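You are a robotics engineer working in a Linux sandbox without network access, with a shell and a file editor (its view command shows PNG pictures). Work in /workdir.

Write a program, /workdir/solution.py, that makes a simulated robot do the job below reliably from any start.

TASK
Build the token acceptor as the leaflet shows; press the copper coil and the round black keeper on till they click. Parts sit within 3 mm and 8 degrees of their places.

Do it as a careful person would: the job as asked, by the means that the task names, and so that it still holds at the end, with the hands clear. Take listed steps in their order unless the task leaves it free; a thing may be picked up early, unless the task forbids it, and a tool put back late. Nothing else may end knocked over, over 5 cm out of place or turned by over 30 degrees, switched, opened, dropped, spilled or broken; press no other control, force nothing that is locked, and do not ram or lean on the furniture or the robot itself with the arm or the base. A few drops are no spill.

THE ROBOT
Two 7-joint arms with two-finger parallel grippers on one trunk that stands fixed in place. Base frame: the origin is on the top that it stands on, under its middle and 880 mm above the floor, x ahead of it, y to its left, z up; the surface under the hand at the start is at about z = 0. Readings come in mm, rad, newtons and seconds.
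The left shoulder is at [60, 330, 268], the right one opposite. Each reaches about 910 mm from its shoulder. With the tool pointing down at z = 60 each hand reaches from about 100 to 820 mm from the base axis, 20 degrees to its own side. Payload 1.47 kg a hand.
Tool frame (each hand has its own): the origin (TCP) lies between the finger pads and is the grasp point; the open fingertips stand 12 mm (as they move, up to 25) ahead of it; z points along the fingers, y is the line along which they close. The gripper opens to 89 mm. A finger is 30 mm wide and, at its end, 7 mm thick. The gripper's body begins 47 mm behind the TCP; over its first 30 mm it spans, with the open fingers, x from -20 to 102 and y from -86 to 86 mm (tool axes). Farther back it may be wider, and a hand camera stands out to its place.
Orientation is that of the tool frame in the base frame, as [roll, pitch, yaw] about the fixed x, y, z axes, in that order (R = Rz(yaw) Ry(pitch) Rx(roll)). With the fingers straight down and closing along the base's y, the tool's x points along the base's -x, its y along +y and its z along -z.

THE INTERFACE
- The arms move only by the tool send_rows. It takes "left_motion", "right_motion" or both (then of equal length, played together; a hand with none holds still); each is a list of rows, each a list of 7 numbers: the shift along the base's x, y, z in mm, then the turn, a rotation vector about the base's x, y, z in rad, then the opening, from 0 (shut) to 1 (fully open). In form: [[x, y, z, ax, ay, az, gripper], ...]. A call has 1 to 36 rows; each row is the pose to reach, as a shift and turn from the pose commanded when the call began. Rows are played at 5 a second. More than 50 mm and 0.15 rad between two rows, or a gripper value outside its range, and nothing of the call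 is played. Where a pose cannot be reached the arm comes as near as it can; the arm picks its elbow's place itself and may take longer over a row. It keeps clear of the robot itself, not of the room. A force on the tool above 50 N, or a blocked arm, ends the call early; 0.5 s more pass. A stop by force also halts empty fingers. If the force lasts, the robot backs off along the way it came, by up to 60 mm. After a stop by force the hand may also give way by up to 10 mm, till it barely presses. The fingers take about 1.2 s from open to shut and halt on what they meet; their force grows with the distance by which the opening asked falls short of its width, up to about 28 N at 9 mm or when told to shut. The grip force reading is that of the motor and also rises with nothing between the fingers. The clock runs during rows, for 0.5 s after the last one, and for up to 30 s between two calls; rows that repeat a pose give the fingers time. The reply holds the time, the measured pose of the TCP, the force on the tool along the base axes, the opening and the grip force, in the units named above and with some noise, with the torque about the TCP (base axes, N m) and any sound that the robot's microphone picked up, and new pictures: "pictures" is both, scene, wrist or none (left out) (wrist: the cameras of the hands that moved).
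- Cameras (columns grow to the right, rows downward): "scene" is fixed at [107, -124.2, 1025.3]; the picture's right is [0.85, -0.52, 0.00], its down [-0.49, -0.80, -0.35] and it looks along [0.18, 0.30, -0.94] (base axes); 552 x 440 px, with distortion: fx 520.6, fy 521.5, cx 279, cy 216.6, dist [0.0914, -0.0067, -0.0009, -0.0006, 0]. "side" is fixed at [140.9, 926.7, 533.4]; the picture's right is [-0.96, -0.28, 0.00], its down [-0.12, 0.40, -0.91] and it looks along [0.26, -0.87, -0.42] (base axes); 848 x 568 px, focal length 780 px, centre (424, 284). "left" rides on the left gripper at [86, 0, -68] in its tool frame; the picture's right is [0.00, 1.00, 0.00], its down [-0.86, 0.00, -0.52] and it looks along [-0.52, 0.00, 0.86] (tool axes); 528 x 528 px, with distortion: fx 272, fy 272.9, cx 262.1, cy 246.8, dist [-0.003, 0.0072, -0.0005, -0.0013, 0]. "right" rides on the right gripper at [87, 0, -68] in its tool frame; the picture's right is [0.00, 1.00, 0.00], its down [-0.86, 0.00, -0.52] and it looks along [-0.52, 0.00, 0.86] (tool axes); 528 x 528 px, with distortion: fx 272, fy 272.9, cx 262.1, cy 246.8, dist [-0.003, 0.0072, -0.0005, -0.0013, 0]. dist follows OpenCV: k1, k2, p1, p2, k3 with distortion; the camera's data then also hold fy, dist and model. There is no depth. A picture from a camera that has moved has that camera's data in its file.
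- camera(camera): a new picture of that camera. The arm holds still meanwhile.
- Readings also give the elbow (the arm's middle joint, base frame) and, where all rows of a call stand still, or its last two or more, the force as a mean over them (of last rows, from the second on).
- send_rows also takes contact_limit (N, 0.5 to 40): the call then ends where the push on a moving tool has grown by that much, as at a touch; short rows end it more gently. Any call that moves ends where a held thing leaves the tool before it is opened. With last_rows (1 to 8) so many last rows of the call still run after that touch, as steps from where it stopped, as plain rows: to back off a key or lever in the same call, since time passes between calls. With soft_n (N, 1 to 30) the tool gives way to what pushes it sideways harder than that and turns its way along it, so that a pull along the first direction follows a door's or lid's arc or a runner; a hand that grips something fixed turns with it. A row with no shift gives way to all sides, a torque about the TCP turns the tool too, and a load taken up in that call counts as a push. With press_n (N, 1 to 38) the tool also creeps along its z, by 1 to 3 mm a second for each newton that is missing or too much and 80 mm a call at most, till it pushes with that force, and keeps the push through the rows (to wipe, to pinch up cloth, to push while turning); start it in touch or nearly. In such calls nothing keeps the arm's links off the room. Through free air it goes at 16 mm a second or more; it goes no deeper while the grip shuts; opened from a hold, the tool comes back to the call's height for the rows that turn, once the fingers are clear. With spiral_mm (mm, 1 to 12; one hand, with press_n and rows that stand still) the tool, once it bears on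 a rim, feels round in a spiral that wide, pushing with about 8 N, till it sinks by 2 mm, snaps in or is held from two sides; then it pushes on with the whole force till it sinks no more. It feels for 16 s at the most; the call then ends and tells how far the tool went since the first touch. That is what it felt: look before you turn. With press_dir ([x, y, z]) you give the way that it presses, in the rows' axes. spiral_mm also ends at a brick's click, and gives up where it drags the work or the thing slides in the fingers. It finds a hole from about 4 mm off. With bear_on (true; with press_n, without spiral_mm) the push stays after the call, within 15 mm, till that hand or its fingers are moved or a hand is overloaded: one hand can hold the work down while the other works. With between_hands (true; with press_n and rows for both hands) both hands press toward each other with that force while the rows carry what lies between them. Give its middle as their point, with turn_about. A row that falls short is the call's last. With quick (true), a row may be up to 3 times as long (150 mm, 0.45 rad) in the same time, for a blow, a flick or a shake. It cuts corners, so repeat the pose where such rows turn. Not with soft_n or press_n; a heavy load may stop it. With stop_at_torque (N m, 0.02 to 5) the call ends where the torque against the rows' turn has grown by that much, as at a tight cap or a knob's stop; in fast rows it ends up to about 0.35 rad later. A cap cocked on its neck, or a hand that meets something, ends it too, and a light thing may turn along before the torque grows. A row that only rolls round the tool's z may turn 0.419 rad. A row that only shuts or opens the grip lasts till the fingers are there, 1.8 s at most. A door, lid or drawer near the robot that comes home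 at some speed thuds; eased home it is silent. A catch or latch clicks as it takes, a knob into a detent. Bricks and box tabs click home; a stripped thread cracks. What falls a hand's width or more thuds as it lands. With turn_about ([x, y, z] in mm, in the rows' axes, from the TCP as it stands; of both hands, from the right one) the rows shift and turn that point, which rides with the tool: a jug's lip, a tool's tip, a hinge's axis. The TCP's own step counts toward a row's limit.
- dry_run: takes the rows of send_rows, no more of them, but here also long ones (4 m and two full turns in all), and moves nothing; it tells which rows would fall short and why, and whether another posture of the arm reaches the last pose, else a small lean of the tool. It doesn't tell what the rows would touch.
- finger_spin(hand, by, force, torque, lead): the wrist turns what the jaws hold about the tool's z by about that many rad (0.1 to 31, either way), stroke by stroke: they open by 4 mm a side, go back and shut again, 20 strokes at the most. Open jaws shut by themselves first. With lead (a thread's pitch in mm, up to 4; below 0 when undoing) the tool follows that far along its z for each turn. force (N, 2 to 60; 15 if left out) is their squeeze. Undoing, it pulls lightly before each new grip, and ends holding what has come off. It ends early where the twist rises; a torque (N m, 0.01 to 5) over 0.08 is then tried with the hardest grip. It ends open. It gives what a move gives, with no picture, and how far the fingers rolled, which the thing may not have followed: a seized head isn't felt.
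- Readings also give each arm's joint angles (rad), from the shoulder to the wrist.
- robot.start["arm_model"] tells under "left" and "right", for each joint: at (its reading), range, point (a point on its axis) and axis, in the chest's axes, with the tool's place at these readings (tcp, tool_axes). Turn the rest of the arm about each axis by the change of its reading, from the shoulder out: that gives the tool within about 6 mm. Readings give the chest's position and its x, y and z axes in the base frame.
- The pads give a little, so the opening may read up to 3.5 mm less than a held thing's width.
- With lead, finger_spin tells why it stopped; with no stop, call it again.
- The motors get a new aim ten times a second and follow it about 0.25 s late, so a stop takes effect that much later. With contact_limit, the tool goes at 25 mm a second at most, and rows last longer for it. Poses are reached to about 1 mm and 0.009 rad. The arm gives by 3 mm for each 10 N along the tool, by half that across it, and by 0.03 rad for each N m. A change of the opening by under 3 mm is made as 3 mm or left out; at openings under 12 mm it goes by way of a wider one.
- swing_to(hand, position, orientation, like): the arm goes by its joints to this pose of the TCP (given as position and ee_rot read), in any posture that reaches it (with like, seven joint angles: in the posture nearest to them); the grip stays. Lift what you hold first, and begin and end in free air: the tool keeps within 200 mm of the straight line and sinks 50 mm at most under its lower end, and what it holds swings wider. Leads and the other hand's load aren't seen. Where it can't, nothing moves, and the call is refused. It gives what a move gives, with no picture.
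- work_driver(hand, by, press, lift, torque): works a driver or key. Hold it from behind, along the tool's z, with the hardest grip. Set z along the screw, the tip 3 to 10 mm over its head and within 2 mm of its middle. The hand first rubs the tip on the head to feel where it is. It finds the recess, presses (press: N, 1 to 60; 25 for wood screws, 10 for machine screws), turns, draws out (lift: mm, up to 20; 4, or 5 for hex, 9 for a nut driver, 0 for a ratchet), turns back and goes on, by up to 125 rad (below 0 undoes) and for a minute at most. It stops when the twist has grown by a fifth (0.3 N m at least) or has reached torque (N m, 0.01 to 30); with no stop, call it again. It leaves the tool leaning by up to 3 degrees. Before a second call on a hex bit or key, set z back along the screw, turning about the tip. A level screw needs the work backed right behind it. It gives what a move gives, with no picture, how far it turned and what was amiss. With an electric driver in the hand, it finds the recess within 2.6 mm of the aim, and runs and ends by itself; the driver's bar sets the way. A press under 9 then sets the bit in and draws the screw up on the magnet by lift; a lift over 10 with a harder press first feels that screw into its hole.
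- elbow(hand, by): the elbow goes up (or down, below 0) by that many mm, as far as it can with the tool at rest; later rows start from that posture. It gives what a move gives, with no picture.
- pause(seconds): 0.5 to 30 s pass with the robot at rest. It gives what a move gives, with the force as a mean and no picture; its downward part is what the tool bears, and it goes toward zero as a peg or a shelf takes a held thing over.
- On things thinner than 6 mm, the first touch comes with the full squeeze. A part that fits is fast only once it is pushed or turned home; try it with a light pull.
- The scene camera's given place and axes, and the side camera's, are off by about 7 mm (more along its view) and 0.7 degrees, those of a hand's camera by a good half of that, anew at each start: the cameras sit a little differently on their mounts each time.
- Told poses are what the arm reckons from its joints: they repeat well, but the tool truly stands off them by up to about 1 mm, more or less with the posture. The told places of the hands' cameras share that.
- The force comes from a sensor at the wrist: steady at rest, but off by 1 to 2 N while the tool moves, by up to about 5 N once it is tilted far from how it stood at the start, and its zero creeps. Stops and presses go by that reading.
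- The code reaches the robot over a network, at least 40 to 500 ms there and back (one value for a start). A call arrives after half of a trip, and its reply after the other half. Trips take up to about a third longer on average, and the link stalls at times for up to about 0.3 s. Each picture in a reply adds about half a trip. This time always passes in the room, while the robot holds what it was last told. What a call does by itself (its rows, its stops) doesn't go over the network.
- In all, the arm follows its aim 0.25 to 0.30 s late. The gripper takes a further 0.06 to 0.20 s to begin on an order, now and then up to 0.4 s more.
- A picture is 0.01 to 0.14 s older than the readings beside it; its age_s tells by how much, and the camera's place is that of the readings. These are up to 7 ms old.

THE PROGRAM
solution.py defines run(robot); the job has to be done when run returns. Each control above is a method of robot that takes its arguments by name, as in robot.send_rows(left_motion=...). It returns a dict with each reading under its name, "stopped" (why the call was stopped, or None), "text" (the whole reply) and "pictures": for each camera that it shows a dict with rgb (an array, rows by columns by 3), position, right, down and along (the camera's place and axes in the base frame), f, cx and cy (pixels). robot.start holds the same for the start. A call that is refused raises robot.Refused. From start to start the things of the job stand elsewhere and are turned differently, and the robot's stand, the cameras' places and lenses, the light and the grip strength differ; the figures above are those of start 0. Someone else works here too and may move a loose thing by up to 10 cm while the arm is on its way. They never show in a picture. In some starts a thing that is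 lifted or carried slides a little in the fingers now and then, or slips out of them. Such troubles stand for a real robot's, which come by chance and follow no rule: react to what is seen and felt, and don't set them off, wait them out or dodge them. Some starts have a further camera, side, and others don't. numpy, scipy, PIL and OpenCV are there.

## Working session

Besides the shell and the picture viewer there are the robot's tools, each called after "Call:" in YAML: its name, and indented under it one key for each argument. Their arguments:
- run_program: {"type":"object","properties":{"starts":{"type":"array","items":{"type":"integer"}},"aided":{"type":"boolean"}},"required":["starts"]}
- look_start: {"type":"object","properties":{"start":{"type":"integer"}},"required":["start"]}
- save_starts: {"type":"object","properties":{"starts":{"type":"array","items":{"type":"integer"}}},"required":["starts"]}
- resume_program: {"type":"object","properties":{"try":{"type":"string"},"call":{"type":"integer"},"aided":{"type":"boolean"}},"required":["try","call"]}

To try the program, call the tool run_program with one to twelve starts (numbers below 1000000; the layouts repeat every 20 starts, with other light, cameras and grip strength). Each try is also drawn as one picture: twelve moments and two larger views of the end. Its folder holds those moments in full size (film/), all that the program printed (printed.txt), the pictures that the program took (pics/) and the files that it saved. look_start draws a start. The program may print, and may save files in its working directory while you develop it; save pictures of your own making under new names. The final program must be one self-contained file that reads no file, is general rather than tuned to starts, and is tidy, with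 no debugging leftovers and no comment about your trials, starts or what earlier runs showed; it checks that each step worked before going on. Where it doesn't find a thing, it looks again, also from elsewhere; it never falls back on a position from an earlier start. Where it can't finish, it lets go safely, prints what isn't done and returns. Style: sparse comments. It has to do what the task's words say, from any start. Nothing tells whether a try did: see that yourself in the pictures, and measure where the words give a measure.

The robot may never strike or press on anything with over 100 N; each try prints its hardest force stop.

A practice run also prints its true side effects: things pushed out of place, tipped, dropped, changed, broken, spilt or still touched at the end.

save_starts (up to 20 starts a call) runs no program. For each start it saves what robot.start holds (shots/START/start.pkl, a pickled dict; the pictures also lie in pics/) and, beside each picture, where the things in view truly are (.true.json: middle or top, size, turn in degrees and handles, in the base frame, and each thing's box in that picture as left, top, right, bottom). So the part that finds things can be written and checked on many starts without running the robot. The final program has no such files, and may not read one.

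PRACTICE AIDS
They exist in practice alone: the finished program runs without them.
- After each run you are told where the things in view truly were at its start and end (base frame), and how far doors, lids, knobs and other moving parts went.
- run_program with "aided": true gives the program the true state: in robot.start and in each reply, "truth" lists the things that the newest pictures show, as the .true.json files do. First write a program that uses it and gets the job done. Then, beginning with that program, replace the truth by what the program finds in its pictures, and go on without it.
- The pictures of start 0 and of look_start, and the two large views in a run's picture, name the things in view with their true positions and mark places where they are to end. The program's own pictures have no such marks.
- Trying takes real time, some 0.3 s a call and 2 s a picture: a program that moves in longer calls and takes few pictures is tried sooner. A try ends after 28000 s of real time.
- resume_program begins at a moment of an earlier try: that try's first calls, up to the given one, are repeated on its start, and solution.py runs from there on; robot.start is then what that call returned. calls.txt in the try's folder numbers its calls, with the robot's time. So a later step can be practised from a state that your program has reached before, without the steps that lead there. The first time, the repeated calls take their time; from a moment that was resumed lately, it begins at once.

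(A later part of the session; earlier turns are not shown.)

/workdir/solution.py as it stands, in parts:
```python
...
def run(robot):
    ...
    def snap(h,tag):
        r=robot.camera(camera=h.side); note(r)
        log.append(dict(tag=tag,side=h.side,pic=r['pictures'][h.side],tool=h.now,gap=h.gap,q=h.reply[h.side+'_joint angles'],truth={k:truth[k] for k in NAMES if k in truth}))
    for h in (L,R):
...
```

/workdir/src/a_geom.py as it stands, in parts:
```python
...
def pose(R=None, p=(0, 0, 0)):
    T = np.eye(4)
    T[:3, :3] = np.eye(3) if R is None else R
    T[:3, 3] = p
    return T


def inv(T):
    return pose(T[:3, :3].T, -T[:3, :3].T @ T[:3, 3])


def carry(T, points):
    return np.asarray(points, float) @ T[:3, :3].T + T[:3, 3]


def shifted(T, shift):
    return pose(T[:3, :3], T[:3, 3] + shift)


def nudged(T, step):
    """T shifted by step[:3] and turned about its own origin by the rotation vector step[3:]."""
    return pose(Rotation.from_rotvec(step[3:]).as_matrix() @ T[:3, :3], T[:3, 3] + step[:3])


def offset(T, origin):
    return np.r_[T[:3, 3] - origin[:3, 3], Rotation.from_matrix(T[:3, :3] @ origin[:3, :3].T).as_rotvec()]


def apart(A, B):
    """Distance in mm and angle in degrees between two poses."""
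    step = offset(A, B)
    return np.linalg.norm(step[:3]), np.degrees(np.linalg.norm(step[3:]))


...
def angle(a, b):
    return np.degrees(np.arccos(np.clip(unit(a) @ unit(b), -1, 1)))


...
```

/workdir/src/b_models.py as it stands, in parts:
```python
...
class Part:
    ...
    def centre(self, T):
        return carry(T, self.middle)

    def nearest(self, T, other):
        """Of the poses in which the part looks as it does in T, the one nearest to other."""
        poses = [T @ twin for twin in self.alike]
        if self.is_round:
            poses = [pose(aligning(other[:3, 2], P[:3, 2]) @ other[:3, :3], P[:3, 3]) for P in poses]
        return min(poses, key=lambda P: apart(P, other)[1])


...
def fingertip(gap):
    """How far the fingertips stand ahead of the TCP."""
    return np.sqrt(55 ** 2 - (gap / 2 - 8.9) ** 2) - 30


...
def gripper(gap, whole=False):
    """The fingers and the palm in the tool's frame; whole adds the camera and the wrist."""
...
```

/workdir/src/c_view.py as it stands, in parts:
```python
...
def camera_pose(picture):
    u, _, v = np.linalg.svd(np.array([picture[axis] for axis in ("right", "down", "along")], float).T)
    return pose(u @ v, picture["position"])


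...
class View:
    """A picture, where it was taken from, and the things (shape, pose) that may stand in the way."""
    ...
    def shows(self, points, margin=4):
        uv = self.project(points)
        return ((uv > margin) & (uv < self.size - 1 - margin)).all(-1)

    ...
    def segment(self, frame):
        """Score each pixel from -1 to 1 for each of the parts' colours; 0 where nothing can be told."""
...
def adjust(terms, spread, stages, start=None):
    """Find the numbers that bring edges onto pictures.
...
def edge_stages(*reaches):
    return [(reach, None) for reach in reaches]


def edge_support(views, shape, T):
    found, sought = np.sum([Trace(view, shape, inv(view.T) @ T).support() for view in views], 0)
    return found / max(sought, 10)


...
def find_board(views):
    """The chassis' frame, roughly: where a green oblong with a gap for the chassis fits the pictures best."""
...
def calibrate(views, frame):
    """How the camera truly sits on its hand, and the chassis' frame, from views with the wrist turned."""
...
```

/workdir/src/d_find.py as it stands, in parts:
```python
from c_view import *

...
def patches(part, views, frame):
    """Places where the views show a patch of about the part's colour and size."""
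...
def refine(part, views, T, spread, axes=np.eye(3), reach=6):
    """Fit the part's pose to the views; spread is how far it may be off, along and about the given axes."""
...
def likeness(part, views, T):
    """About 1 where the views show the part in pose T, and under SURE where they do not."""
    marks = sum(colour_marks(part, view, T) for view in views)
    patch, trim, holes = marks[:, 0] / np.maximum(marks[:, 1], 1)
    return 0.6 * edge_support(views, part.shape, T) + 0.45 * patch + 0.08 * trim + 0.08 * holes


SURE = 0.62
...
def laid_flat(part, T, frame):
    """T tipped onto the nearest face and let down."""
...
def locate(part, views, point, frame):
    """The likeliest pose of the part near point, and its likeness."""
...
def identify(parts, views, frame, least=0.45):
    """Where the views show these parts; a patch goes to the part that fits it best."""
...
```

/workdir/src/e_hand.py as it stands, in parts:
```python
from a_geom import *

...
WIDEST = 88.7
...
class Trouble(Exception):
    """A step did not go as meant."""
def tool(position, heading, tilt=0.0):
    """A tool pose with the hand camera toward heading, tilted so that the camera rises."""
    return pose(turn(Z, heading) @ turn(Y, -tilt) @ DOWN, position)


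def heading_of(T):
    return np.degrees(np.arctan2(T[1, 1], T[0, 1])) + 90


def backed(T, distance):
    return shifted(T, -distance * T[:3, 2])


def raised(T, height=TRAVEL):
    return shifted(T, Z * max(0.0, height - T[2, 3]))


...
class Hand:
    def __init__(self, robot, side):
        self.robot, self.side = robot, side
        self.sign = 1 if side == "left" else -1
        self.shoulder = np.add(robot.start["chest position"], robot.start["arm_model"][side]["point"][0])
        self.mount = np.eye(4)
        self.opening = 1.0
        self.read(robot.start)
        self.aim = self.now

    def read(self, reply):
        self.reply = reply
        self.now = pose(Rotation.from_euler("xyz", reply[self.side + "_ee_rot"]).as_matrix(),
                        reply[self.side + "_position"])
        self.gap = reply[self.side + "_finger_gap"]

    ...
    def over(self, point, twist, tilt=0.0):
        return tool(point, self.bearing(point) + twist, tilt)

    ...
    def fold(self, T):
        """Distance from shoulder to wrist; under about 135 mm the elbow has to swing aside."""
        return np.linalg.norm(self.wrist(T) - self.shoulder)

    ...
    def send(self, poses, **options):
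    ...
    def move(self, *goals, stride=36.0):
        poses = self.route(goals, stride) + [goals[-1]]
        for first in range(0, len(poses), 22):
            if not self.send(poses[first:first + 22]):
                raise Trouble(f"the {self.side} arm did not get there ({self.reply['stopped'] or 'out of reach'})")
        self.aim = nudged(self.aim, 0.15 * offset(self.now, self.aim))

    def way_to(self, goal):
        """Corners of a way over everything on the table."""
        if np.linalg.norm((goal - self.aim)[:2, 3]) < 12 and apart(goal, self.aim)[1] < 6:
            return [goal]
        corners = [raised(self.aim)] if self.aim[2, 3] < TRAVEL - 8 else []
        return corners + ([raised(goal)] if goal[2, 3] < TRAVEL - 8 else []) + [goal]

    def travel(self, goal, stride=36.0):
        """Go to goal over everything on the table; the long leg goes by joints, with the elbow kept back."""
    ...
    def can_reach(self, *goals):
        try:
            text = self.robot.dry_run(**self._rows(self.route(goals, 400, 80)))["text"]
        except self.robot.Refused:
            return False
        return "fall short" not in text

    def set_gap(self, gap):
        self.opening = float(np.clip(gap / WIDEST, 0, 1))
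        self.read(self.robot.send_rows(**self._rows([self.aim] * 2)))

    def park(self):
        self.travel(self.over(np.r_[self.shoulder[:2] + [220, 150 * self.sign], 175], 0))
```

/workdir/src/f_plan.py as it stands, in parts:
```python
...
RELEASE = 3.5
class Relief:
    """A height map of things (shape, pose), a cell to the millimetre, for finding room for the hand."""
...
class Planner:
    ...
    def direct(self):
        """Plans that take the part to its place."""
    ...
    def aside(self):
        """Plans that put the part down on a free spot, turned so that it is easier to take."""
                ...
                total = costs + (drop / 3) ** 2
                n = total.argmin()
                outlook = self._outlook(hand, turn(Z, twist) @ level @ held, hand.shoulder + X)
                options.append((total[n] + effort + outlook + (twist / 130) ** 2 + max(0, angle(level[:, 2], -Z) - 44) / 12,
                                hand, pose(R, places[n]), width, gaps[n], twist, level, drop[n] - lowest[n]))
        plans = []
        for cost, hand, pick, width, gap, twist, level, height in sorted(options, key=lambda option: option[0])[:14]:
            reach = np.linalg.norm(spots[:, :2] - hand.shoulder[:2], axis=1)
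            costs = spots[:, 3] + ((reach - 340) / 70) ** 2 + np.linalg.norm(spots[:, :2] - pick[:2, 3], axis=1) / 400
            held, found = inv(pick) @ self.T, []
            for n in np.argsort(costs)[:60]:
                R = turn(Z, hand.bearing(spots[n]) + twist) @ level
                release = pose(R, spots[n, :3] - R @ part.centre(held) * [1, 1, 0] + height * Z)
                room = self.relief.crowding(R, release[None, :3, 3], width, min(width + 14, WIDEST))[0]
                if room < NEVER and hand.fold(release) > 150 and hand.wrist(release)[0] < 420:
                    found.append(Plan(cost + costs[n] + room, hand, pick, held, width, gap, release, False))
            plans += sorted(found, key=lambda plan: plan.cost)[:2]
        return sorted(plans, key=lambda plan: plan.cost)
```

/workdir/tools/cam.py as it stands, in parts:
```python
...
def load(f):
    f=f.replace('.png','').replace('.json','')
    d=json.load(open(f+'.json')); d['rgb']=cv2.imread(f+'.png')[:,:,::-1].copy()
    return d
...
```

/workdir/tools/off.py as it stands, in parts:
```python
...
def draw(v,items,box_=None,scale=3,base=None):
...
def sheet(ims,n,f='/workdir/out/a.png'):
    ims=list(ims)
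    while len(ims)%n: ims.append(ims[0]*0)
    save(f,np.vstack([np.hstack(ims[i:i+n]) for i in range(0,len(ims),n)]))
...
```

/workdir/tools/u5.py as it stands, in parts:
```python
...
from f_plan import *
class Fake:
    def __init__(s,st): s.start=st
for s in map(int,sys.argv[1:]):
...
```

```bash
cd /workdir && python - <<'E'
import re
p='src/e_hand.py'; s=open(p).read()
s=s.replace('''        self.mount = np.eye(4)
        self.opening = 1.0
        self.read(robot.start)
        self.aim = self.now

    def read(self, reply):
        self.reply = reply
''','''        self.opening = 1.0
        self.read(robot.start)
        self.aim = self.now
        self.camera = inv(self.now) @ camera_pose(robot.start["pictures"][side])
        self.mount, self.frame = np.eye(4), None

    def read(self, reply):
        self.reply, self.parked = reply, False
''')
s=s.replace("from a_geom import *","from c_view import *")
s=s.replace('''    def way_to(self, goal):''','''    def settle(self, goal):
        """Go to goal, making up for what the arm falls short of it."""
        self.move(nudged(goal, offset(self.aim, self.now)))
        for _ in range(4):
            miss = offset(goal, self.now)
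            if np.linalg.norm(miss[:2]) < 0.35 and abs(miss[2]) < 0.8 and np.linalg.norm(miss[3:]) < 0.005:
                break
            self.send([nudged(self.aim, 0.7 * miss)] * 2)

    def feel(self, shift, force, step=1.0):
        """Go straight on by shift; True where a touch ends that early."""
        count = int(np.clip(np.ceil(np.linalg.norm(shift) / step), 1, 35))
        poses = [shifted(self.aim, shift * (n + 1) / count) for n in range(count)]
        return not self.send(poses + poses[-1:], contact_limit=force)

    def way_to(self, goal):''')
s=s.replace('''175], 0))''','''175], 0))
        self.parked = True''')
open(p,'w').write(s)
p='src/f_plan.py'; s=open(p).read()
s=s.replace('''            costs = spots[:, 3] + ((reach - 340) / 70) ** 2 + np.linalg.norm(spots[:, :2] - pick[:2, 3], axis=1) / 400
''','''            costs = (spots[:, 3] + ((reach - 340) / 70) ** 2 + np.linalg.norm(spots[:, :2] - pick[:2, 3], axis=1) / 400
                     + np.maximum(0, carry(inv(self.frame), spots[:, :3])[:, 0] - 95) / 10)
''')
open(p,'w').write(s)
E
cat > src/g_job.py <<'E'
from f_plan import *
from z_dev import note, keep, checkpoint  # DEV


# ---------------------------------------------------------------- the job

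class Job:
    def __init__(self, robot):
        self.robot = robot
        self.hands = [Hand(robot, "left"), Hand(robot, "right")]
        self.frame = None
        self.loose, self.seated, self.clicked = {}, [], set()

    def use(self, hand):
        for other in self.hands:
            if other is not hand and not other.parked:
                other.park()
        return hand

    def nearer_first(self, point):
        return self.hands if point[1] > 0 else self.hands[::-1]

    def things(self, hand, but=None):
        frame = hand.frame
        return ([(BOARD, frame), (CHASSIS, frame), (BACKDROP, frame), (FEET, np.eye(4))]
                + [(part.shape, frame @ part.place) for part in self.seated if part is not but]
                + [(part.shape, T) for part, T in self.loose.items() if part is not but])

    # ---- looking

    def look(self, hand, goal=None):
        if goal is not None:
            self.use(hand).travel(goal)
        picture = self.robot.camera(camera=hand.side)["pictures"][hand.side]
        hand.now = camera_pose(picture) @ inv(hand.camera)
        view = View(picture, hand.mount, [(gripper(round(max(hand.gap, 0))), hand.now)])
        keep(self, hand, picture)  # DEV
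        return view

    def sorted_out(self, hand, view):
        """The view with what is known to stand in it, and with its colours told apart."""
        view.blockers += [(CHASSIS, hand.frame)]
        view.blockers += [(part.shape, hand.frame @ part.place) for part in self.seated if part is not PLATE]
        return view.segment(hand.frame)

    def stations(self, hand, shift=(0, 0), twist=0):
        return [tool(carry(hand.frame, [x + shift[0], (140 + shift[1]) * hand.sign, z]), twist * hand.sign)
                for x, z in ((120, 165), (-27, 200))]

    def survey(self):
        """Find the chassis, how each camera sits on its hand, and the parts."""
        frame, views = find_board([View(self.robot.start["pictures"]["scene"])]), []
        for hand in self.hands:
            hand.move(pose(hand.aim[:3, :3], [min(hand.aim[0, 3], 285), hand.aim[1, 3], 205]))
            hand.park()
        for hand in self.hands:
            for twists in ((80, 0, -80), (55, -25, -100), (100, 25, -55)):
                hand.frame = frame
                seen = [self.look(hand, goal) for goal in self.stations(hand)]
                seen += [self.look(hand, hand.over(frame[:3, 3] + 143 * Z, twist * hand.sign)) for twist in twists]
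                mount, frame = calibrate(seen[1:], find_board(seen))
                for view in seen:
                    view.T = view.told @ mount
                note("calib", hand.side, frame[:3, 3], edge_support(seen[2:], CHASSIS, frame))  # DEV
                if edge_support(seen[2:], CHASSIS, frame) > 0.45:
                    break
            else:
                raise Trouble("the chassis was not found")
            hand.mount, hand.frame = mount, frame
            views += [self.sorted_out(hand, view) for view in seen]
        self.frame = frame
        self.loose = identify(PARTS, views, frame)

    def search(self, part):
        """Look over the table again, from other places each time, till the part shows."""
        last = self.loose.pop(part, self.frame)[:3, 3]
        for shift, twist in (((0, 0), 0), ((-20, 70), 50), ((0, -60), -50)):
            views = []
            for hand in self.nearer_first(last):
                goals = self.stations(hand, shift, twist) + [hand.over(hand.frame[:3, 3] + 160 * Z, twist + 30)]
                views += [self.sorted_out(hand, self.look(hand, goal)) for goal in goals]
                self.loose.update(identify([other for other in PARTS if other not in self.seated], views, self.frame))
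                note("search", part.name, hand.side, part in self.loose)  # DEV
                if part in self.loose:
                    return
        raise Trouble(f"the {part.name} was not found")

    def inspect(self, part):
        """Measure how the part lies, from close by; False if it is not where it was."""
        point = part.centre(self.loose[part])
        hand, views = self.nearer_first(point)[0], []
        for twists in ((45, -45), (0,), (-90,), (90,)):
            for twist in twists:
                goals = [backed(hand.over(point, twist, tilt), 125 if part is PLATE else 108) for tilt in (0, -12, -24, -32)]
                views.insert(0, self.sorted_out(hand, self.look(hand, next((T for T in goals if hand.fold(T) > 145), goals[-1]))))
            spots = [spot for spot in patches(part, views[:2], hand.frame) if np.linalg.norm(spot - point) < 25]
            if not spots:
                return False
            score, T = locate(part, views[:2], min(spots, key=lambda spot: np.linalg.norm(spot - point)), hand.frame)
            note("inspect", part.name, score, T if T is None else (T[:3, 3], T[:3, 2]))  # DEV
            if score > SURE - 0.03 * len(views):
                self.loose[part] = T
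                return True
        return False

    # ---- taking a part

    def choose(self, part, skip):
        T = self.loose[part]
        near, far = self.nearer_first(T[:3, 3])
        planner = Planner(part, T, near.frame, Relief(self.things(near, part)), {near: 0, far: 4})
        plans = planner.direct()
        if len(plans) <= skip or plans[skip].cost > 14:
            plans = sorted(plans + planner.aside(), key=lambda plan: plan.cost + (0 if plan.final else 8))
        for plan in (plans[skip:] + plans[:skip])[:12]:
            hand = self.use(plan.hand)
            if hand.can_reach(raised(backed(plan.pick, 65)), plan.pick, raised(plan.pick), raised(plan.release), plan.release):
                note("plan", part.name, plan.final, plan.cost, hand.side, plan.width, plan.gap, hand.twist(plan.pick), angle(plan.pick[:3, 2], -Z), hand.twist(plan.release), angle(plan.release[:3, 2], -Z))  # DEV
                return plan
            note("unreachable", plan.cost, plan.hand.side)  # DEV
        raise Trouble(f"no way was found to take the {part.name}")

    def take(self, part, plan):
        hand = plan.hand
        hand.opening = plan.gap / WIDEST
        hand.travel(backed(plan.pick, 55))
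        if abs(hand.gap - plan.gap) > 2:
            hand.set_gap(plan.gap)
        view = self.sorted_out(hand, self.look(hand))
        T = refine(part, [view], self.loose[part], (1.5, 1.5, 0.4, 0.01, 0.01, 0.03), reach=4)
        score = likeness(part, [view], T)
        note("pregrasp", score, offset(T, self.loose[part]))  # DEV
        if score < 0.4:
            raise Trouble(f"the {part.name} is not where it was")
        self.loose[part] = T
        pick = T @ inv(plan.held)
        hand.settle(backed(pick, 26))
        if hand.feel(26 * pick[:3, 2], 6, 3.0) and np.linalg.norm((hand.now - pick)[:3, 3]) > 2.5:
            raise Trouble(f"a finger met something at the {part.name}")
        held = inv(hand.now) @ T
        note("at pick", offset(hand.now, pick), hand.reply["stopped"])  # DEV
        hand.set_gap(0)
        note("grip", hand.gap, plan.width)  # DEV
        if not -3.8 < hand.gap - plan.width < 1.5:
            raise Trouble(f"the {part.name} is not in the fingers as meant")
        hand.move(shifted(hand.aim, 12 * Z), raised(hand.aim))
        held[1, 3] = plan.held[1, 3]
        return held

    def check_hold(self, hand, part, width):
        if hand.gap < width - 3.8:
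            raise Trouble(f"the {part.name} has slipped out")

    def in_hand(self, hand, part, view, held):
        """The part's pose in the tool, as the view shows it."""
        axes, found = hand.now[:3, :3], []
        for x, z, degrees in ((0, 0, 0), (3, 0, 0), (-3, 0, 0), (0, 3, 0), (0, 0, 8), (0, 0, -8), (0, 6, 0)):
            start = nudged(held, np.array([x, 0, z, 0, np.radians(degrees), 0]))
            T = refine(part, [view], hand.now @ start, (2, 0.4, 1.0, 0.01, 0.04, 0.02), axes, 0)
            score = edge_support([view], part.shape, T)
            found.append((score + (0.06 if not found else 0), inv(hand.now) @ T))
            if found[0][0] > 0.7:
                break
        score, seen = max(found, key=lambda pair: pair[0])
        note("in hand", score, [round(f[0], 2) for f in found], offset(seen, held))  # DEV
        return seen

    def sighted_frame(self, hand, view):
        """The chassis' frame as this view shows it."""
        back = inv(view.T)
        x = adjust([(view, CHASSIS, lambda x: back @ nudged(hand.frame, x))], (1, 1, 0.5, 0.004, 0.004, 0.005), edge_stages(4, 3, 2, 2))
        note("frame", x, edge_support([view], CHASSIS, nudged(hand.frame, x)))  # DEV
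        return nudged(hand.frame, x)

    # ---- putting it down

    def put_aside(self, part, plan, held):
        hand = plan.hand
        hand.move(raised(plan.release, 120), shifted(plan.release, 14 * Z))
        self.check_hold(hand, part, plan.width)
        hand.feel(-14 * Z, 5, 2.0)
        self.loose[part] = laid_flat(part, hand.now @ held, hand.frame)
        hand.set_gap(plan.width + 14)
        hand.move(raised(hand.aim, 120))

    def put_in(self, part, plan, held):
        hand = plan.hand
        goal = inv(hand.frame) @ plan.release @ plan.held
        goal = part.nearest(part.place, goal)
        frame = hand.frame
        hand.move(raised(plan.release), frame @ shifted(goal, (part.entry + 16) * Z) @ inv(held))
        for height in (part.entry + 4, part.entry + 1.5):
            self.check_hold(hand, part, plan.width)
            view = self.look(hand)
            view.blockers += [(CHASSIS, frame)] + [(other.shape, frame @ other.place) for other in self.seated if other is not PLATE]
            held = self.in_hand(hand, part, view, held)
            view.blockers += [(part.shape, hand.now @ held)] * (part is not PLATE)
            frame = self.sighted_frame(hand, view)
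            hand.settle(frame @ shifted(goal, height * Z) @ inv(held))

        def left():
            return (inv(frame) @ hand.now @ held)[2, 3] - goal[2, 3]

        note("over", offset(inv(frame) @ hand.now @ held, goal))  # DEV
        hand.feel(-(left() + 1.5) * Z, 6)
        note("down", offset(inv(frame) @ hand.now @ held, goal), hand.reply["stopped"], hand.reply[hand.side + "_ft_force"])  # DEV
        if left() > part.entry - 3:
            hand.send([hand.aim] * 3, press_n=9, spiral_mm=3, press_dir=[0, 0, -1])
            note("spiral", offset(inv(frame) @ hand.now @ held, goal), hand.reply["text"][-400:])  # DEV
        hand.set_gap(plan.width + RELEASE)
        hand.move(shifted(hand.aim, 45 * Z))
        self.loose[part] = frame @ goal

    def press(self, hand, part):
        top = hand.frame @ part.place @ pose(p=[0, 0, part.shape.corners[:, 2].max()])
        hand.set_gap(0)
        goal = tool(top[:3, 3] + (fingertip(0) + part.entry + 3) * Z, heading_of(hand.aim))
        hand.move(shifted(goal, 10 * Z), goal)
        hand.feel(-(part.entry + 5) * Z, 4, 1.5)
        for force in (12, 12, 12):
            hand.feel(-10 * Z, force)
            note("press", hand.now[2, 3] - fingertip(0) - top[2, 3], hand.reply[hand.side + "_ft_force"], hand.reply["text"][-300:])  # DEV
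        hand.move(shifted(hand.aim, 45 * Z))

    def is_seated(self, hand, part):
        view = self.sorted_out(hand, self.look(hand))
        seated = part.nearest(hand.frame @ part.place, self.loose[part])
        T = refine(part, [view], seated, (2, 2, 3, 0.05, 0.05, 0.1), reach=4)
        note("seated", part.name, likeness(part, [view], T), offset(T, seated))  # DEV
        return True

    def fit(self, part):
        for attempt in range(4):
            try:
                if part not in self.loose or not self.inspect(part):
                    self.search(part)
                    if not self.inspect(part):
                        continue
                plan = self.choose(part, 0)
                held = self.take(part, plan)
                if not plan.final:
                    self.put_aside(part, plan, held)
                    continue
                self.put_in(part, plan, held)
                if part.clicks:
                    self.press(plan.hand, part)
                if self.is_seated(plan.hand, part):
                    del self.loose[part]
                    self.seated.append(part)
                    return
            except Trouble as trouble:
                note("TROUBLE", trouble)  # DEV
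                self.recover()
        raise Trouble(f"the {part.name} could not be fitted")

    def recover(self):
        for hand in self.hands:
            if not hand.parked:
                hand.set_gap(max(hand.gap + 8, 30))
                hand.move(raised(hand.aim))

    def work(self):
        if self.frame is None:
            self.survey()
        for part in PARTS:
            checkpoint(self)  # DEV
            if part not in self.seated:
                self.fit(part)
        for hand in self.hands:
            hand.park()


def run(robot):
    job = Job(robot)
    try:
        job.work()
    except Trouble as trouble:
        print("Not done:", trouble)
E
cat > src/z_dev.py <<'E'
import pickle, time, os, json
import numpy as np
STATE = dict(calls=0, truth={}, n=0, t=0.0, shots=[])
def fmt(v):
    if isinstance(v, np.ndarray):
        if v.shape == (6,): return np.array2string(v[:3], precision=1, suppress_small=True) + np.array2string(np.degrees(v[3:]), precision=1, suppress_small=True)
        return np.array2string(v, precision=2, suppress_small=True)
    if isinstance(v, (float, np.floating)): return '%.2f' % v
    if isinstance(v, (tuple, list)): return '(' + ' '.join(map(fmt, v)) + ')'
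    return str(v).replace('\n', ' | ')
def note(*a):
    with open('log.txt', 'a') as f: f.write('%d %.0fs p%d ' % (STATE['calls'], STATE['t'], STATE['n']) + ' '.join(map(fmt, a)) + '\n')
def keep(job, hand, picture):
    STATE['n'] += 1
    os.makedirs('views', exist_ok=True)
    pickle.dump(dict(pic=picture, side=hand.side, tool=hand.now, gap=hand.gap, mount=hand.mount, frame=hand.frame,
                     seated=[p.name for p in job.seated], loose={p.name: T for p, T in job.loose.items()}, truth=dict(STATE['truth'])),
                open('views/%03d.pkl' % STATE['n'], 'wb'))
def checkpoint(job):
    d = dict(frame=job.frame, loose={p.name: T for p, T in job.loose.items()}, seated=[p.name for p in job.seated],
             clicked=[p.name for p in job.clicked], calls=STATE['calls'],
             hands=[{k: v for k, v in vars(h).items() if k not in ('robot',)} for h in job.hands])
    pickle.dump(d, open('state%d.pkl' % STATE['calls'], 'wb'))
    note('checkpoint')
class Spy:
    def __init__(self, robot):
        self.robot, self.start, self.Refused = robot, robot.start, robot.Refused
        self.take(robot.start)
    def take(self, r):
        STATE['t'] = r.get('t', STATE['t'])
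        for t in r.get('truth', []): STATE['truth'][t['name']] = t
    def __getattr__(self, name):
        def call(**k):
            STATE['calls'] += 1
            try: r = getattr(self.robot, name)(**k)
            except self.Refused as e:
                note('REFUSED', name, str(e)[:200]); raise
            self.take(r)
            with open('texts.txt', 'a') as f: f.write('--- %d %s %s\n%s\n' % (STATE['calls'], name, {a: b for a, b in k.items() if 'motion' not in a}, r.get('text')))
            return r
        return call
def resumed(Job, PARTS, robot, path):
    d = pickle.load(open(path, 'rb')); by = {p.name: p for p in PARTS}
    import e_hand
    job = Job.__new__(Job); job.robot = robot; job.frame = d['frame']
    job.loose = {by[n]: T for n, T in d['loose'].items()}; job.seated = [by[n] for n in d['seated']]; job.clicked = {by[n] for n in d['clicked']}
    job.hands = []
    for h in d['hands']:
        hand = e_hand.Hand.__new__(e_hand.Hand); vars(hand).update(h); hand.robot = robot; job.hands.append(hand)
    STATE['calls'] = d['calls']
    return job
E
cat > tools/dev.py <<'E'
import sys, shutil, os, glob, time
# usage: dev.py [state file]; freezes src into a snapshot and points solution.py at it
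snap='/workdir/snaps/%d'%time.time(); os.makedirs(snap)
for f in glob.glob('/workdir/src/*.py'): shutil.copy(f,snap)
state=os.path.abspath(sys.argv[1]) if len(sys.argv)>1 else None
open('/workdir/solution.py','w').write(f'''import os, sys
os.environ["OMP_NUM_THREADS"]=os.environ["OPENBLAS_NUM_THREADS"]="1"
sys.path.insert(0, "{snap}")
import g_job, z_dev
def run(robot):
    robot = z_dev.Spy(robot)
    if {state!r}:
        job = z_dev.resumed(g_job.Job, g_job.PARTS, robot, {state!r})
        g_job.Job = lambda robot: job
    g_job.run(robot)
''')
E
python tools/dev.py; sed -i 's/class Fake:/class Fake:\n    pass\nclass Fake:/; s/def __init__(s,st): s.start=st/def __init__(s,st): s.start=dict(st,pictures=pickle.load(open("shots\/0\/start.pkl","rb"))["pictures"])/' tools/u5.py; export OMP_NUM_THREADS=1; python tools/u5.py 7 | cut -c1-170
```

```text
7 magnet  F 5.1 r w16 g31 tip [-5.6 -0.   2.7] pick tw2 lean12 fold137 rel tw-57 lean12  1.5s
7 rocker  F 8.5 l w15 g20 tip [-3.2  0.2 -1.4] pick tw54 lean0 fold210 rel tw-41 lean0  2.4s
7 rail    F 3.0 l w12 g27 tip [ 0.  -0.  -1.5] pick tw-75 lean16 fold132 rel tw-42 lean0  3.1s
7 coil    F 1.6 l w22 g37 tip [ 0. -0. -5.] pick tw-28 lean0 fold157 rel tw-33 lean0  4.3s
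7 switch  ASIDE 36.8 r w12 g27 tip [-5.3 -7.6  0. ] pick tw38 lean0 fold295 rel tw60 lean0 (array([ 348., -241.,   28.]), 'off89', 'drop0.0') 3.1s
7 switch  ASIDE 12.5 r w38 g53 tip [ 4.  -3.6  7.4] pick tw-29 lean11 fold289 rel tw67 lean59 (array([ 329., -264.,   27.]), 'off18', 'drop1.0') 1.3s
7 switch  F 2.0 r w16 g31 tip [10.  -0.  -3.5] pick tw-25 lean0 fold201 rel tw30 lean0  0.5s
7 plate   F 0.6 r w12 g27 tip [-12.   -0.    6.5] pick tw48 lean0 fold370 rel tw28 lean0  0.4s
7 lever   F 2.4 l w14 g29 tip [ 5.3  0.  -3. ] pick tw-58 lean0 fold316 rel tw61 lean0  1.2s
7 keeper  F 1.7 l w16 g31 tip [-2.   3.5 -4.5] pick tw-32 lean0 fold377 rel tw-2 lean0  3.7s
```

Call:
run_program:
  starts: [12]
  aided: true

```text
start 12: the program ran to its end; ended at 609 s after 333 calls; force stops 0; side effects: none; picture: runs/012_start12/film.png
truly, at the start (base frame, mm): token rail middle [182.0, -217.0, 18.0], turned 175.0 degrees; slug magnet middle [152.0, -117.0, 8.0], turned -169.0 degrees; weighing rocker middle [389.0, 30.0, 19.0], turned -104.0 degrees; credit switch middle [309.0, -289.0, 6.0], turned 163.0 degrees; gate plate middle [393.0, -157.0, 22.0], turned 91.0 degrees; return lever middle [298.0, 173.0, 6.0], turned -172.0 degrees; lockout coil middle [396.0, 121.0, 8.0], turned 40.0 degrees; lever keeper middle [286.0, -230.0, 20.0], turned 116.0 degrees; order card middle [445.0, -60.0, 541.0], turned -180.0 degrees; bag of socks middle [550.0, 113.0, 549.0]; token acceptor chassis middle [255.0, -78.0, 49.0], turned -90.0 degrees; counter zero key middle [492.0, -288.0, 33.0], slid to -0.0 (shut 0.0, open 3.0); token counter switch middle [485.0, -323.0, 29.0], turned to -0.0 degrees (shut 0.0, open 40.0); token acceptor work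 board middle [320.0, -80.0, 6.0], turned -90.0 degrees; token counter weighing pan middle [570.0, -270.0, 85.0], slid to 0.0 (shut -2.0, open 24.0); token acceptor leaflet middle [594.0, 88.0, 133.0], turned -89.0 degrees
truly, at the end (base frame, mm): token rail middle [229.0, -58.0, 47.0], turned -102.0 degrees; slug magnet middle [283.0, -76.0, 49.0], turned 147.0 degrees; weighing rocker middle [265.0, -38.0, 48.0], turned -88.0 degrees; credit switch middle [244.0, -114.0, 47.0], turned -90.0 degrees; gate plate middle [256.0, -80.0, 69.0], turned -90.0 degrees; return lever middle [255.0, -147.0, 69.0], turned -90.0 degrees; lockout coil middle [282.0, -108.0, 50.0], turned -111.0 degrees; lever keeper middle [328.0, -158.0, 20.0], turned -60.0 degrees; weighing tray middle [230.0, 620.0, 6.0], turned -90.0 degrees; wash card middle [230.0, -630.0, 1.0], turned -175.0 degrees; wash card middle [360.0, -620.0, 1.0], turned -98.0 degrees; ticket printer switch middle [460.0, -612.0, 78.0], turned to 40.0 degrees (shut 0.0, open 40.0); print key middle [502.0, -570.0, 98.0], slid to -0.0 (shut 0.0, open 3.0); sealer time dial middle [526.0, 430.0, 27.0], turned to -0.0 degrees (shut 0.0, open 180.0); token counter switch middle [485.0, -323.0, 29.0], turned to -0.0 degrees (shut 0.0, open 40.0); ticket printer lid middle [577.0, -570.0, 101.0], turned to -0.0 degrees (shut 0.0, open 100.0)
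truly, parts that move: counter zero key slides from 0 (shut) to 3 (open) mm: -0 at the start, -0 to -0 on the way, -0 at the end; token counter switch turns from 0 (shut) to 40 (open) degrees: -0 at the start, -0 to -0 on the way, -0 at the end; token counter weighing pan slides from -2 (shut) to 24 (open) mm: 0 at the start, 0 to 0 on the way, 0 at the end; sealer time dial turns from 0 (shut) to 180 (open) degrees: -0 at the start, -0 to -0 on the way, -0 at the end; sealer arm turns from 0 (shut) to 20 (open) degrees: -0 at the start, -0 to -0 on the way, -0 at the end; ticket printer switch turns from 0 (shut) to 40 (open) degrees: 40 at the start, 40 to 40 on the way, 40 at the end; print key slides from 0 (shut) to 3 (open) mm: -0 at the start, -0 to -0 on the way, -0 at the end; ticket printer lid turns from 0 (shut) to 100 (open) degrees: -0 at the start, -0 to -0 on the way, -0 at the end
```

```bash
cd /workdir && cut -c1-330 runs/012_start12/log.txt
```

```text
14 26s p5 calib left [255.18 -79.8    0.  ] 0.73
25 46s p10 calib right [255.25 -79.6    0.  ] 0.72
25 46s p10 checkpoint
30 85s p12 inspect slug magnet 0.85 ([ 151.88 -117.41    8.42] [-0. -0.  1.])
31 85s p12 plan slug magnet True 3.94 right 22 37.00 -58.23 0.09 42.55 0.00
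33 91s p13 pregrasp 0.82 [-0.2  0.1 -0.2][-0.  -0.1 -0.3]
39 100s p13 at pick [-0.  -0.6  0.3][-0.1  0.1 -0.3] None
40 101s p13 grip 22.00 22
43 108s p14 in hand 0.88 (0.88) [-1.7 -0.1  1.4][ 0.  -1.6 -0. ]
43 108s p14 frame [ 0.5 -0.3  0.3][-0.2 -0.4  0.1] 0.72
49 114s p15 in hand 0.89 (0.89) [-0.2 -0.1  0.4][0.1 0.1 0.2]
49 114s p15 frame [ 0.3 -0.2  0.5][-0.2 -0.4  0.1] 0.72
54 120s p15 over [-1.2  0.6  7.1][-0.1  0.5  0.3]
55 122s p15 down [-0.7  0.5  2.8][-0.1  0.5  0.3] stopped in row 8 (right hand): the force on the tool changed by as much as was asked; the commanded pose now lies on the row's line, as far along as the tool got (-0.40 -0.50 0.40)
56 129s p15 spiral [-0.3 -2.5 -3. ][0.  0.3 0.8] .557, -0.782] | right_elbow: [57.0, -332.1, 565.8] | right joints allow a turn about the tool's z of: [4.014, -2.443] | the right tool went since the first touch: [-0.4, -4.0, -5.7] | chest position: [0.1, -0.2, 268.0] | chest axes: [[1.0, 0.0, 0.0], [0.0, 1.0, 0.0], [0.0, 0.0, 1.
59 132s p16 seated slug magnet 0.72 [0.1 0.8 1.1][ 3.2  1.4 -0.2]
59 132s p16 checkpoint
66 146s p18 inspect weighing rocker 1.02 ([391.1   27.3   19.38] [-0.  0.  1.])
67 146s p18 plan weighing rocker True 4.44 left 15 30.00 -65.81 0.03 -33.55 0.00
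69 153s p19 pregrasp 1.03 [ 0.2  0.2 -0.1][ 0.1 -0.1 -0.3]
75 162s p19 at pick [0.3 0.2 0.6][-0.1  0.   0.3] None
76 164s p19 grip 14.90 15
79 169s p20 in hand 0.87 (0.87) [-1.2  0.3  1. ][-0.2 -1.6  0.2]
79 169s p20 frame [ 0.1  0.1 -0. ][0. 0. 0.] 0.74
85 176s p21 in hand 0.86 (0.86) [-0.4  0.   0.5][-0.1 -0.2 -0.1]
85 176s p21 frame [-0.1  0.  -0.1][ 0.1 -0.   0. ] 0.74
90 182s p21 over [ 0.4  0.1 13.4][ 0.  -0.   0.1]
91 184s p21 down [ 0.4 -0.4 10.7][0.1 0.1 0. ] stopped in row 8 (left hand): the force on the tool changed by as much as was asked; the commanded pose now lies on the row's line, as far along as the tool got (-0.30 -0.30 0.40)
92 190s p21 spiral [ 0.3  1.7 -2.4][-0.6  0.2  0. ] 05, 1.037, 0.0] | right_elbow: [-59.0, -247.0, 528.0] | left joints allow a turn about the tool's z of: [2.443, -3.665] | the left tool went since the first touch: [-0.3, 3.0, -13.3] | chest position: [0.1, -0.2, 268.0] | chest axes: [[1.0, 0.0, 0.0], [0.0, 1.0, 0.0], [0.0, 0.0
95 193s p22 seated weighing rocker 0.99 [ 0.2  0.9 -1.7][ 1.5 -0.4  1.7]
95 193s p22 checkpoint
102 208s p24 inspect token rail 1.00 ([ 182.22 -216.84   18.49] [-0.  0.  1.])
103 208s p24 plan token rail True 4.63 right 12 27.00 -47.55 12.00 19.70 12.03
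105 212s p25 pregrasp 1.02 [-0.2  0.1 -0.2][ 0.2  0.1 -0.1]
111 221s p25 at pick [0.1 0.1 0. ][ 0.2 -0.  -0. ] None
112 222s p25 grip 12.10 12
115 229s p26 in hand 0.91 (0.91) [-0.6 -0.2  0.2][-0.1 -0.1  0.2]
115 229s p26 frame [0.3 0.3 0.3][ 0.1 -0.  -0. ] 0.67
121 235s p27 in hand 0.84 (0.84) [-0.2 -0.   0.4][-0.1 -0.6 -0. ]
121 235s p27 frame [0.2 0.4 0.3][ 0.1 -0.  -0.1] 0.63
125 240s p27 over [ 0.  -0.  11.8][-0.  -0.2 -0.2]
126 242s p27 down [ 0.3 -0.1 10.2][-0.1 -0.2 -0.2] stopped in row 5 (right hand): the force on the tool changed by as much as was asked; the commanded pose now lies on the row's line, as far along as the tool got (-0.40 0.00 0.80)
127 246s p27 spiral [-1.  -2.  -1.3][-0.7 -0.6  0.2] 806, -0.265] | right_elbow: [69.9, -297.0, 564.1] | right joints allow a turn about the tool's z of: [3.316, -2.793] | the right tool went since the first touch: [-1.3, -2.0, -11.2] | chest position: [0.1, -0.2, 268.0] | chest axes: [[1.0, 0.0, 0.0], [0.0, 1.0, 0.0], [0.0, 0.0
130 250s p28 seated token rail 0.98 [-0.6 -1.5 -1.8][0.  0.4 0.1]
130 250s p28 checkpoint
137 264s p30 inspect lockout coil 0.77 ([395.75 121.79   7.32] [-0.  0.  1.])
138 264s p30 plan lockout coil True 4.66 left 22 37.00 110.14 0.02 -6.78 0.00
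141 275s p31 pregrasp 0.78 [ 0.1 -1.   0.1][-0. -0.  0.]
143 280s p31 at pick [ 0.6 -0.8  0.2][-0.1 -0.  -0.1] None
144 282s p31 grip 22.00 22
148 291s p32 in hand 0.80 (0.80) [-0.4  0.1 -0.4][ 0.1 -0.4  0. ]
148 291s p32 frame [-0.1  0.4 -0.2][0.1 0.  0. ] 0.67
154 297s p33 in hand 0.81 (0.81) [ 0.2  0.1 -0.2][0.1 0.2 0. ]
154 297s p33 frame [ 0.1  0.1 -0.1][0.  0.1 0. ] 0.66
159 303s p33 over [ 0.1  0.6 13.2][-0.1 -0.4 -0.2]
160 307s p33 down [-0.  -0.1  0.6][-0.  -0.3 -0.2] None (-1.10 1.30 3.50)
166 319s p33 press 0.52 (-0.60 0.70 1.40) rn about the tool's z of: [2.967, -3.84] | chest position: [0.1, -0.2, 268.0] | chest axes: [[1.0, 0.0, 0.0], [0.0, 1.0, 0.0], [0.0, 0.0, 1.0]] | stopped in row 7 (left hand): the force on the tool changed by as much as was asked; the commanded pose now lies on the row's line, as far alo
167 321s p33 press 0.62 (-0.30 0.10 1.00) rn about the tool's z of: [2.967, -3.84] | chest position: [0.1, -0.2, 268.0] | chest axes: [[1.0, 0.0, 0.0], [0.0, 1.0, 0.0], [0.0, 0.0, 1.0]] | stopped in row 7 (left hand): the force on the tool changed by as much as was asked; the commanded pose now lies on the row's line, as far alo
168 324s p33 press 0.52 (-0.30 0.00 1.10) rn about the tool's z of: [2.967, -3.84] | chest position: [0.1, -0.2, 268.0] | chest axes: [[1.0, 0.0, 0.0], [0.0, 1.0, 0.0], [0.0, 0.0, 1.0]] | stopped in row 8 (left hand): the force on the tool changed by as much as was asked; the commanded pose now lies on the row's line, as far alo
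170 325s p34 seated lockout coil 0.72 [ 0.3 -0.5  1. ][ 0.2 -0.2 -0. ]
170 325s p34 checkpoint
177 339s p36 inspect credit switch 0.99 ([ 313.   -291.67    6.73] [-0.  0.  1.])
178 339s p36 plan credit switch True 12.14 right 38 53.00 -114.38 0.04 -48.49 0.00
180 347s p37 pregrasp 1.10 [-0.1  0.3 -0. ][ 0.3 -0.1 -0.2]
186 356s p37 at pick [-0.3 -0.1  0.4][0.1 0.3 0.2] None
187 357s p37 grip 38.10 38
190 365s p38 in hand 0.94 (0.94) [-0.4 -0.2  2.5][-0.   1.2 -0.2]
190 365s p38 frame [-0.  -0.3  0.1][ 0.1  0.2 -0. ] 0.62
196 371s p39 in hand 1.01 (1.01) [-0.7  0.   0.4][ 0.  -1.  -0.2]
196 371s p39 frame [ 0.2 -0.   0.2][0.1 0.  0. ] 0.59
201 377s p39 over [ 0.2 -0.2 11.8][-0.2 -0.2 -0. ]
202 379s p39 down [0.3 0.1 9.8][-0.2 -0.2 -0. ] stopped in row 6 (right hand): the force on the tool changed by as much as was asked; the commanded pose now lies on the row's line, as far along as the tool got (-0.10 0.10 0.80)
203 384s p39 spiral [-1.7 -0.5 -1.1][0.2 0.  0.1]  0.6, 0.609] | right_elbow: [-2.0, -324.1, 559.0] | right joints allow a turn about the tool's z of: [2.967, -4.712] | the right tool went since the first touch: [-2.5, -1.3, -11.1] | chest position: [0.1, -0.2, 268.0] | chest axes: [[1.0, 0.0, 0.0], [0.0, 1.0, 0.0], [0.0, 0.0, 1
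206 387s p40 seated credit switch 1.00 [-0.7 -0.8 -0.7][ 0.1 -0.8 -0.3]
206 387s p40 checkpoint
211 395s p42 inspect gate plate 0.80 ([ 393.02 -157.04   12.98] [-0. -0.  1.])
212 395s p42 plan gate plate True 2.03 right 12 27.00 -114.82 0.18 36.56 0.00
214 402s p43 pregrasp 0.90 [ 0.3  0.1 -0. ][ 0. -0. -0.]
220 411s p43 at pick [ 0.4 -0.4  0.4][-0.2  0.3 -0.2] None
221 413s p43 grip 12.10 12
225 422s p44 in hand 0.78 (0.78) [0.1 0.  0.1][-0.1 -0.1  0.2]
225 422s p44 frame [ 0.  -0.5 -0.1][-0.1  0.  -0. ] 0.60
229 426s p45 in hand 0.76 (0.76) [-0.   0.   0.1][-0.1 -0.  -0. ]
229 426s p45 frame [ 0.1 -0.4  0.1][-0.  0.  0.] 0.53
234 432s p45 over [ 0.3  0.3 26.7][ 0.1  0.1 -0. ]
235 439s p45 down [ 0.4  0.4 -0. ][-0.1 -0.  -0. ] None (-0.60 0.60 2.90)
238 442s p46 seated gate plate 0.73 [ 0.8  0.3 -1.7][ 1.5 -0.7  0.2]
238 442s p46 checkpoint
246 458s p48 inspect return lever 0.95 ([309.6  174.46   6.02] [-0.  0.  1.])
247 458s p48 plan return lever True 2.41 left 14 29.00 -49.06 0.07 66.68 0.00
249 462s p49 pregrasp 0.89 [ 0.1  0.1 -0.2][0.3 0.1 0. ]
251 467s p49 at pick [ 0.  -0.6 -0.2][-0.1 -0.2 -0.1] None
252 469s p49 grip 13.90 14
255 475s p50 in hand 0.93 (0.93) [-0.4  0.1  0.5][ 0.1 -0.2  0.3]
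255 475s p50 frame [-0.2  0.1  0.1][ 0.   0.  -0.1] 0.62
261 481s p51 in hand 0.94 (0.94) [-0.   0.   0.1][ 0.1 -0.1  0. ]
261 481s p51 frame [-0.4  0.2 -0.1][-0.   0.2 -0.1] 0.62
262 483s p51 over [ 0.3 -0.2 22.8][-0.2  0.  -0.2]
263 489s p51 down [-0.1 -0.3 -0.9][-0.2  0.1 -0.2] None (-0.40 -0.20 0.70)
266 492s p52 seated return lever 0.86 [-0.2  0.3 -1.6][-1.9  0.6 -0.4]
266 492s p52 checkpoint
273 506s p54 inspect lever keeper 0.74 ([ 286.26 -229.97   19.59] [0. 0. 1.])
274 506s p54 plan lever keeper True 1.40 right 16 31.00 -3.84 0.03 9.84 0.00
276 514s p55 pregrasp 0.71 [ 0.2  0.1 -0.1][-0.1  0.1  0. ]
280 520s p55 at pick [-0.2  0.4 -0.9][ 0.   0.1 -0.1] None
281 522s p55 grip 0.00 16
281 522s p55 TROUBLE the lever keeper is not in the fingers as meant
294 542s p60 search lever keeper right True
299 552s p62 inspect lever keeper 0.73 ([ 340.27 -182.72   19.48] [0. 0. 1.])
300 552s p62 plan lever keeper True 1.57 right 16 31.00 -27.77 0.03 -10.16 0.00
302 560s p63 pregrasp 0.73 [ 0.2 -0.  -0.1][ 0.1  0.2 -0. ]
308 569s p63 at pick [0.3 0.1 0.2][-0.1 -0.1 -0.3] None
309 570s p63 grip 15.50 16
312 576s p64 in hand 0.50 (0.47 0.18 0.50 0.24 0.39 0.45 0.18) [-2.3 -0.1  0.2][ 0.  -0.5  0. ]
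312 576s p64 frame [ 0.  -0.3 -0.1][-0. -0. -0.] 0.67
315 578s p65 in hand 0.59 (0.50 0.44 0.13 0.59 0.43 0.57 0.17) [-2.6 -0.3  3.5][ 0.1 -2.3  0. ]
315 578s p65 frame [-0.1 -0.3 -0.1][-0. -0. -0.] 0.61
320 585s p65 over [ 0.7 -0.4 12.5][0.  0.  0.1]
321 587s p65 down [ 0.7 -0.1  5.7][0.  0.  0.1] stopped in row 10 (right hand): the force on the tool changed by as much as was asked; the commanded pose now lies on the row's line, as far along as the tool got (-0.20 0.20 0.80)
327 600s p65 press -5.88 (0.00 -0.10 0.80)  about the tool's z of: [3.665, -4.014] | chest position: [0.1, -0.2, 268.0] | chest axes: [[1.0, 0.0, 0.0], [0.0, 1.0, 0.0], [0.0, 0.0, 1.0]] | stopped in row 9 (right hand): the force on the tool changed by as much as was asked; the commanded pose now lies on the row's line, as far al
328 602s p65 press -5.88 (-0.10 0.00 1.10)  about the tool's z of: [3.665, -4.014] | chest position: [0.1, -0.2, 268.0] | chest axes: [[1.0, 0.0, 0.0], [0.0, 1.0, 0.0], [0.0, 0.0, 1.0]] | stopped in row 6 (right hand): the force on the tool changed by as much as was asked; the commanded pose now lies on the row's line, as far al
329 603s p65 press -5.88 (0.00 0.10 0.50)  about the tool's z of: [3.665, -4.014] | chest position: [0.1, -0.2, 268.0] | chest axes: [[1.0, 0.0, 0.0], [0.0, 1.0, 0.0], [0.0, 0.0, 1.0]] | stopped in row 6 (right hand): the force on the tool changed by as much as was asked; the commanded pose now lies on the row's line, as far alo
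331 605s p66 seated lever keeper 0.18 [-0.4  0.4  0.1][-1.   0.6 -0. ]
```

View /workdir/runs/012_start12/film.png

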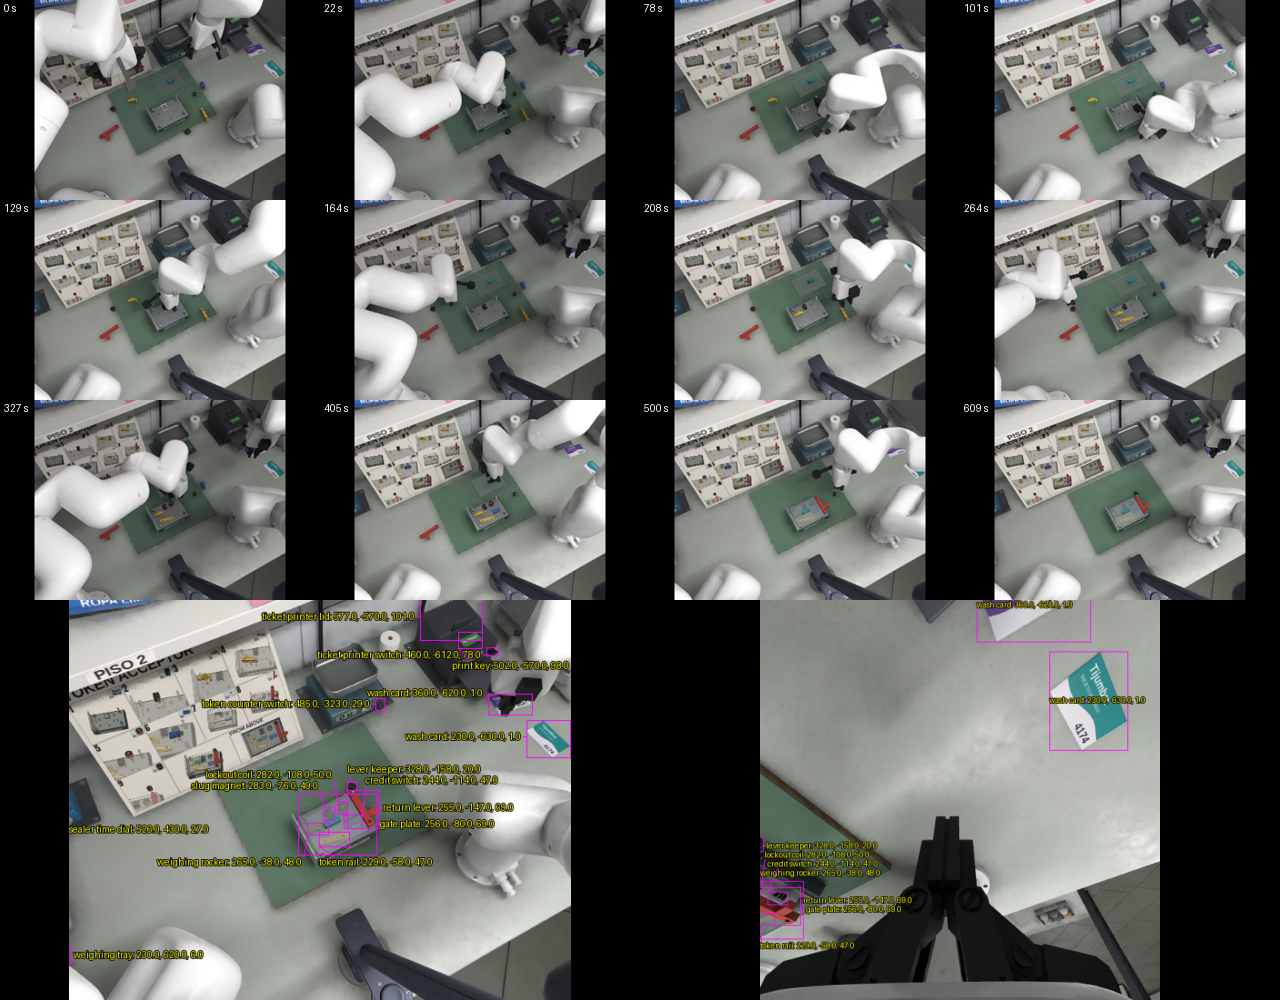

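```bash
cd /workdir/runs/012_start12 && ls -la --time-style=full-iso views/001.pkl views/066.pkl | cut -c24-; grep -n -i -E "sound|click|thud|heard" texts.txt | cut -c1-200 | head; sed -n '/^--- 166/,/^--- 167/p' texts.txt | cut -c1-200
cat > /workdir/tools/v.py <<'E'
from off import *
# v.py RUN n,n,n [x0 y0 x1 y1 scale]
run=sys.argv[1]; box_=tuple(map(int,sys.argv[3:7])) or (130,130,400,380); sc=float(sys.argv[7]) if len(sys.argv)>7 else 1.6
ims=[]
for n in sys.argv[2].split(','):
    e=pickle.load(open(f'/workdir/runs/{run}/views/{int(n):03d}.pkl','rb'))
    v=View(e['pic'],e['mount']); im=draw(v,[],box_,sc); cv2.putText(im,n,(4,16),0,0.6,(255,255,255),2); ims.append(im)
sheet(ims,max(1,1500//ims[0].shape[1]))
E
cd /workdir; python tools/v.py 012_start12 13,14,15,16,21,27,34,64,65
```

```text
t 841509 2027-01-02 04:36:15.691639925 +0000 views/001.pkl
t 842291 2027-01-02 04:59:45.785294082 +0000 views/066.pkl
--- 166 send_rows {'contact_limit': 12}
t: 319.2
left_position: [282.2, -108.4, 81.8]
left_ee_rot: [3.141, 0.004, -1.229]
left_ft_force: [-0.6, 0.7, 1.4]
left_ft_torque: [0.03, 0.01, 0.01]
left_finger_gap: 0.0
left_grip_force: 21.6
left_joint angles: [1.283, 0.286, -0.185, 2.138, 0.077, 0.726, -0.183]
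left_elbow: [106.9, 205.9, 535.0]
right_position: [280.0, -480.2, 175.4]
right_ee_rot: [-3.14, 0.002, -0.599]
right_ft_force: [-0.2, 0.0, 0.2]
right_ft_torque: [0.0, -0.05, 0.0]
right_finger_gap: 15.5
right_grip_force: 0.1
right_joint angles: [-0.613, -0.682, 0.012, 2.784, 0.01, 1.042, -0.01]
right_elbow: [-56.9, -247.0, 528.0]
left joints allow a turn about the tool's z of: [2.967, -3.84]
chest position: [0.1, -0.2, 268.0]
chest axes: [[1.0, 0.0, 0.0], [0.0, 1.0, 0.0], [0.0, 0.0, 1.0]]
stopped in row 7 (left hand): the force on the tool changed by as much as was asked; the commanded pose now lies on the row's line, as far along as the tool got
--- 167 send_rows {'contact_limit': 12}
```

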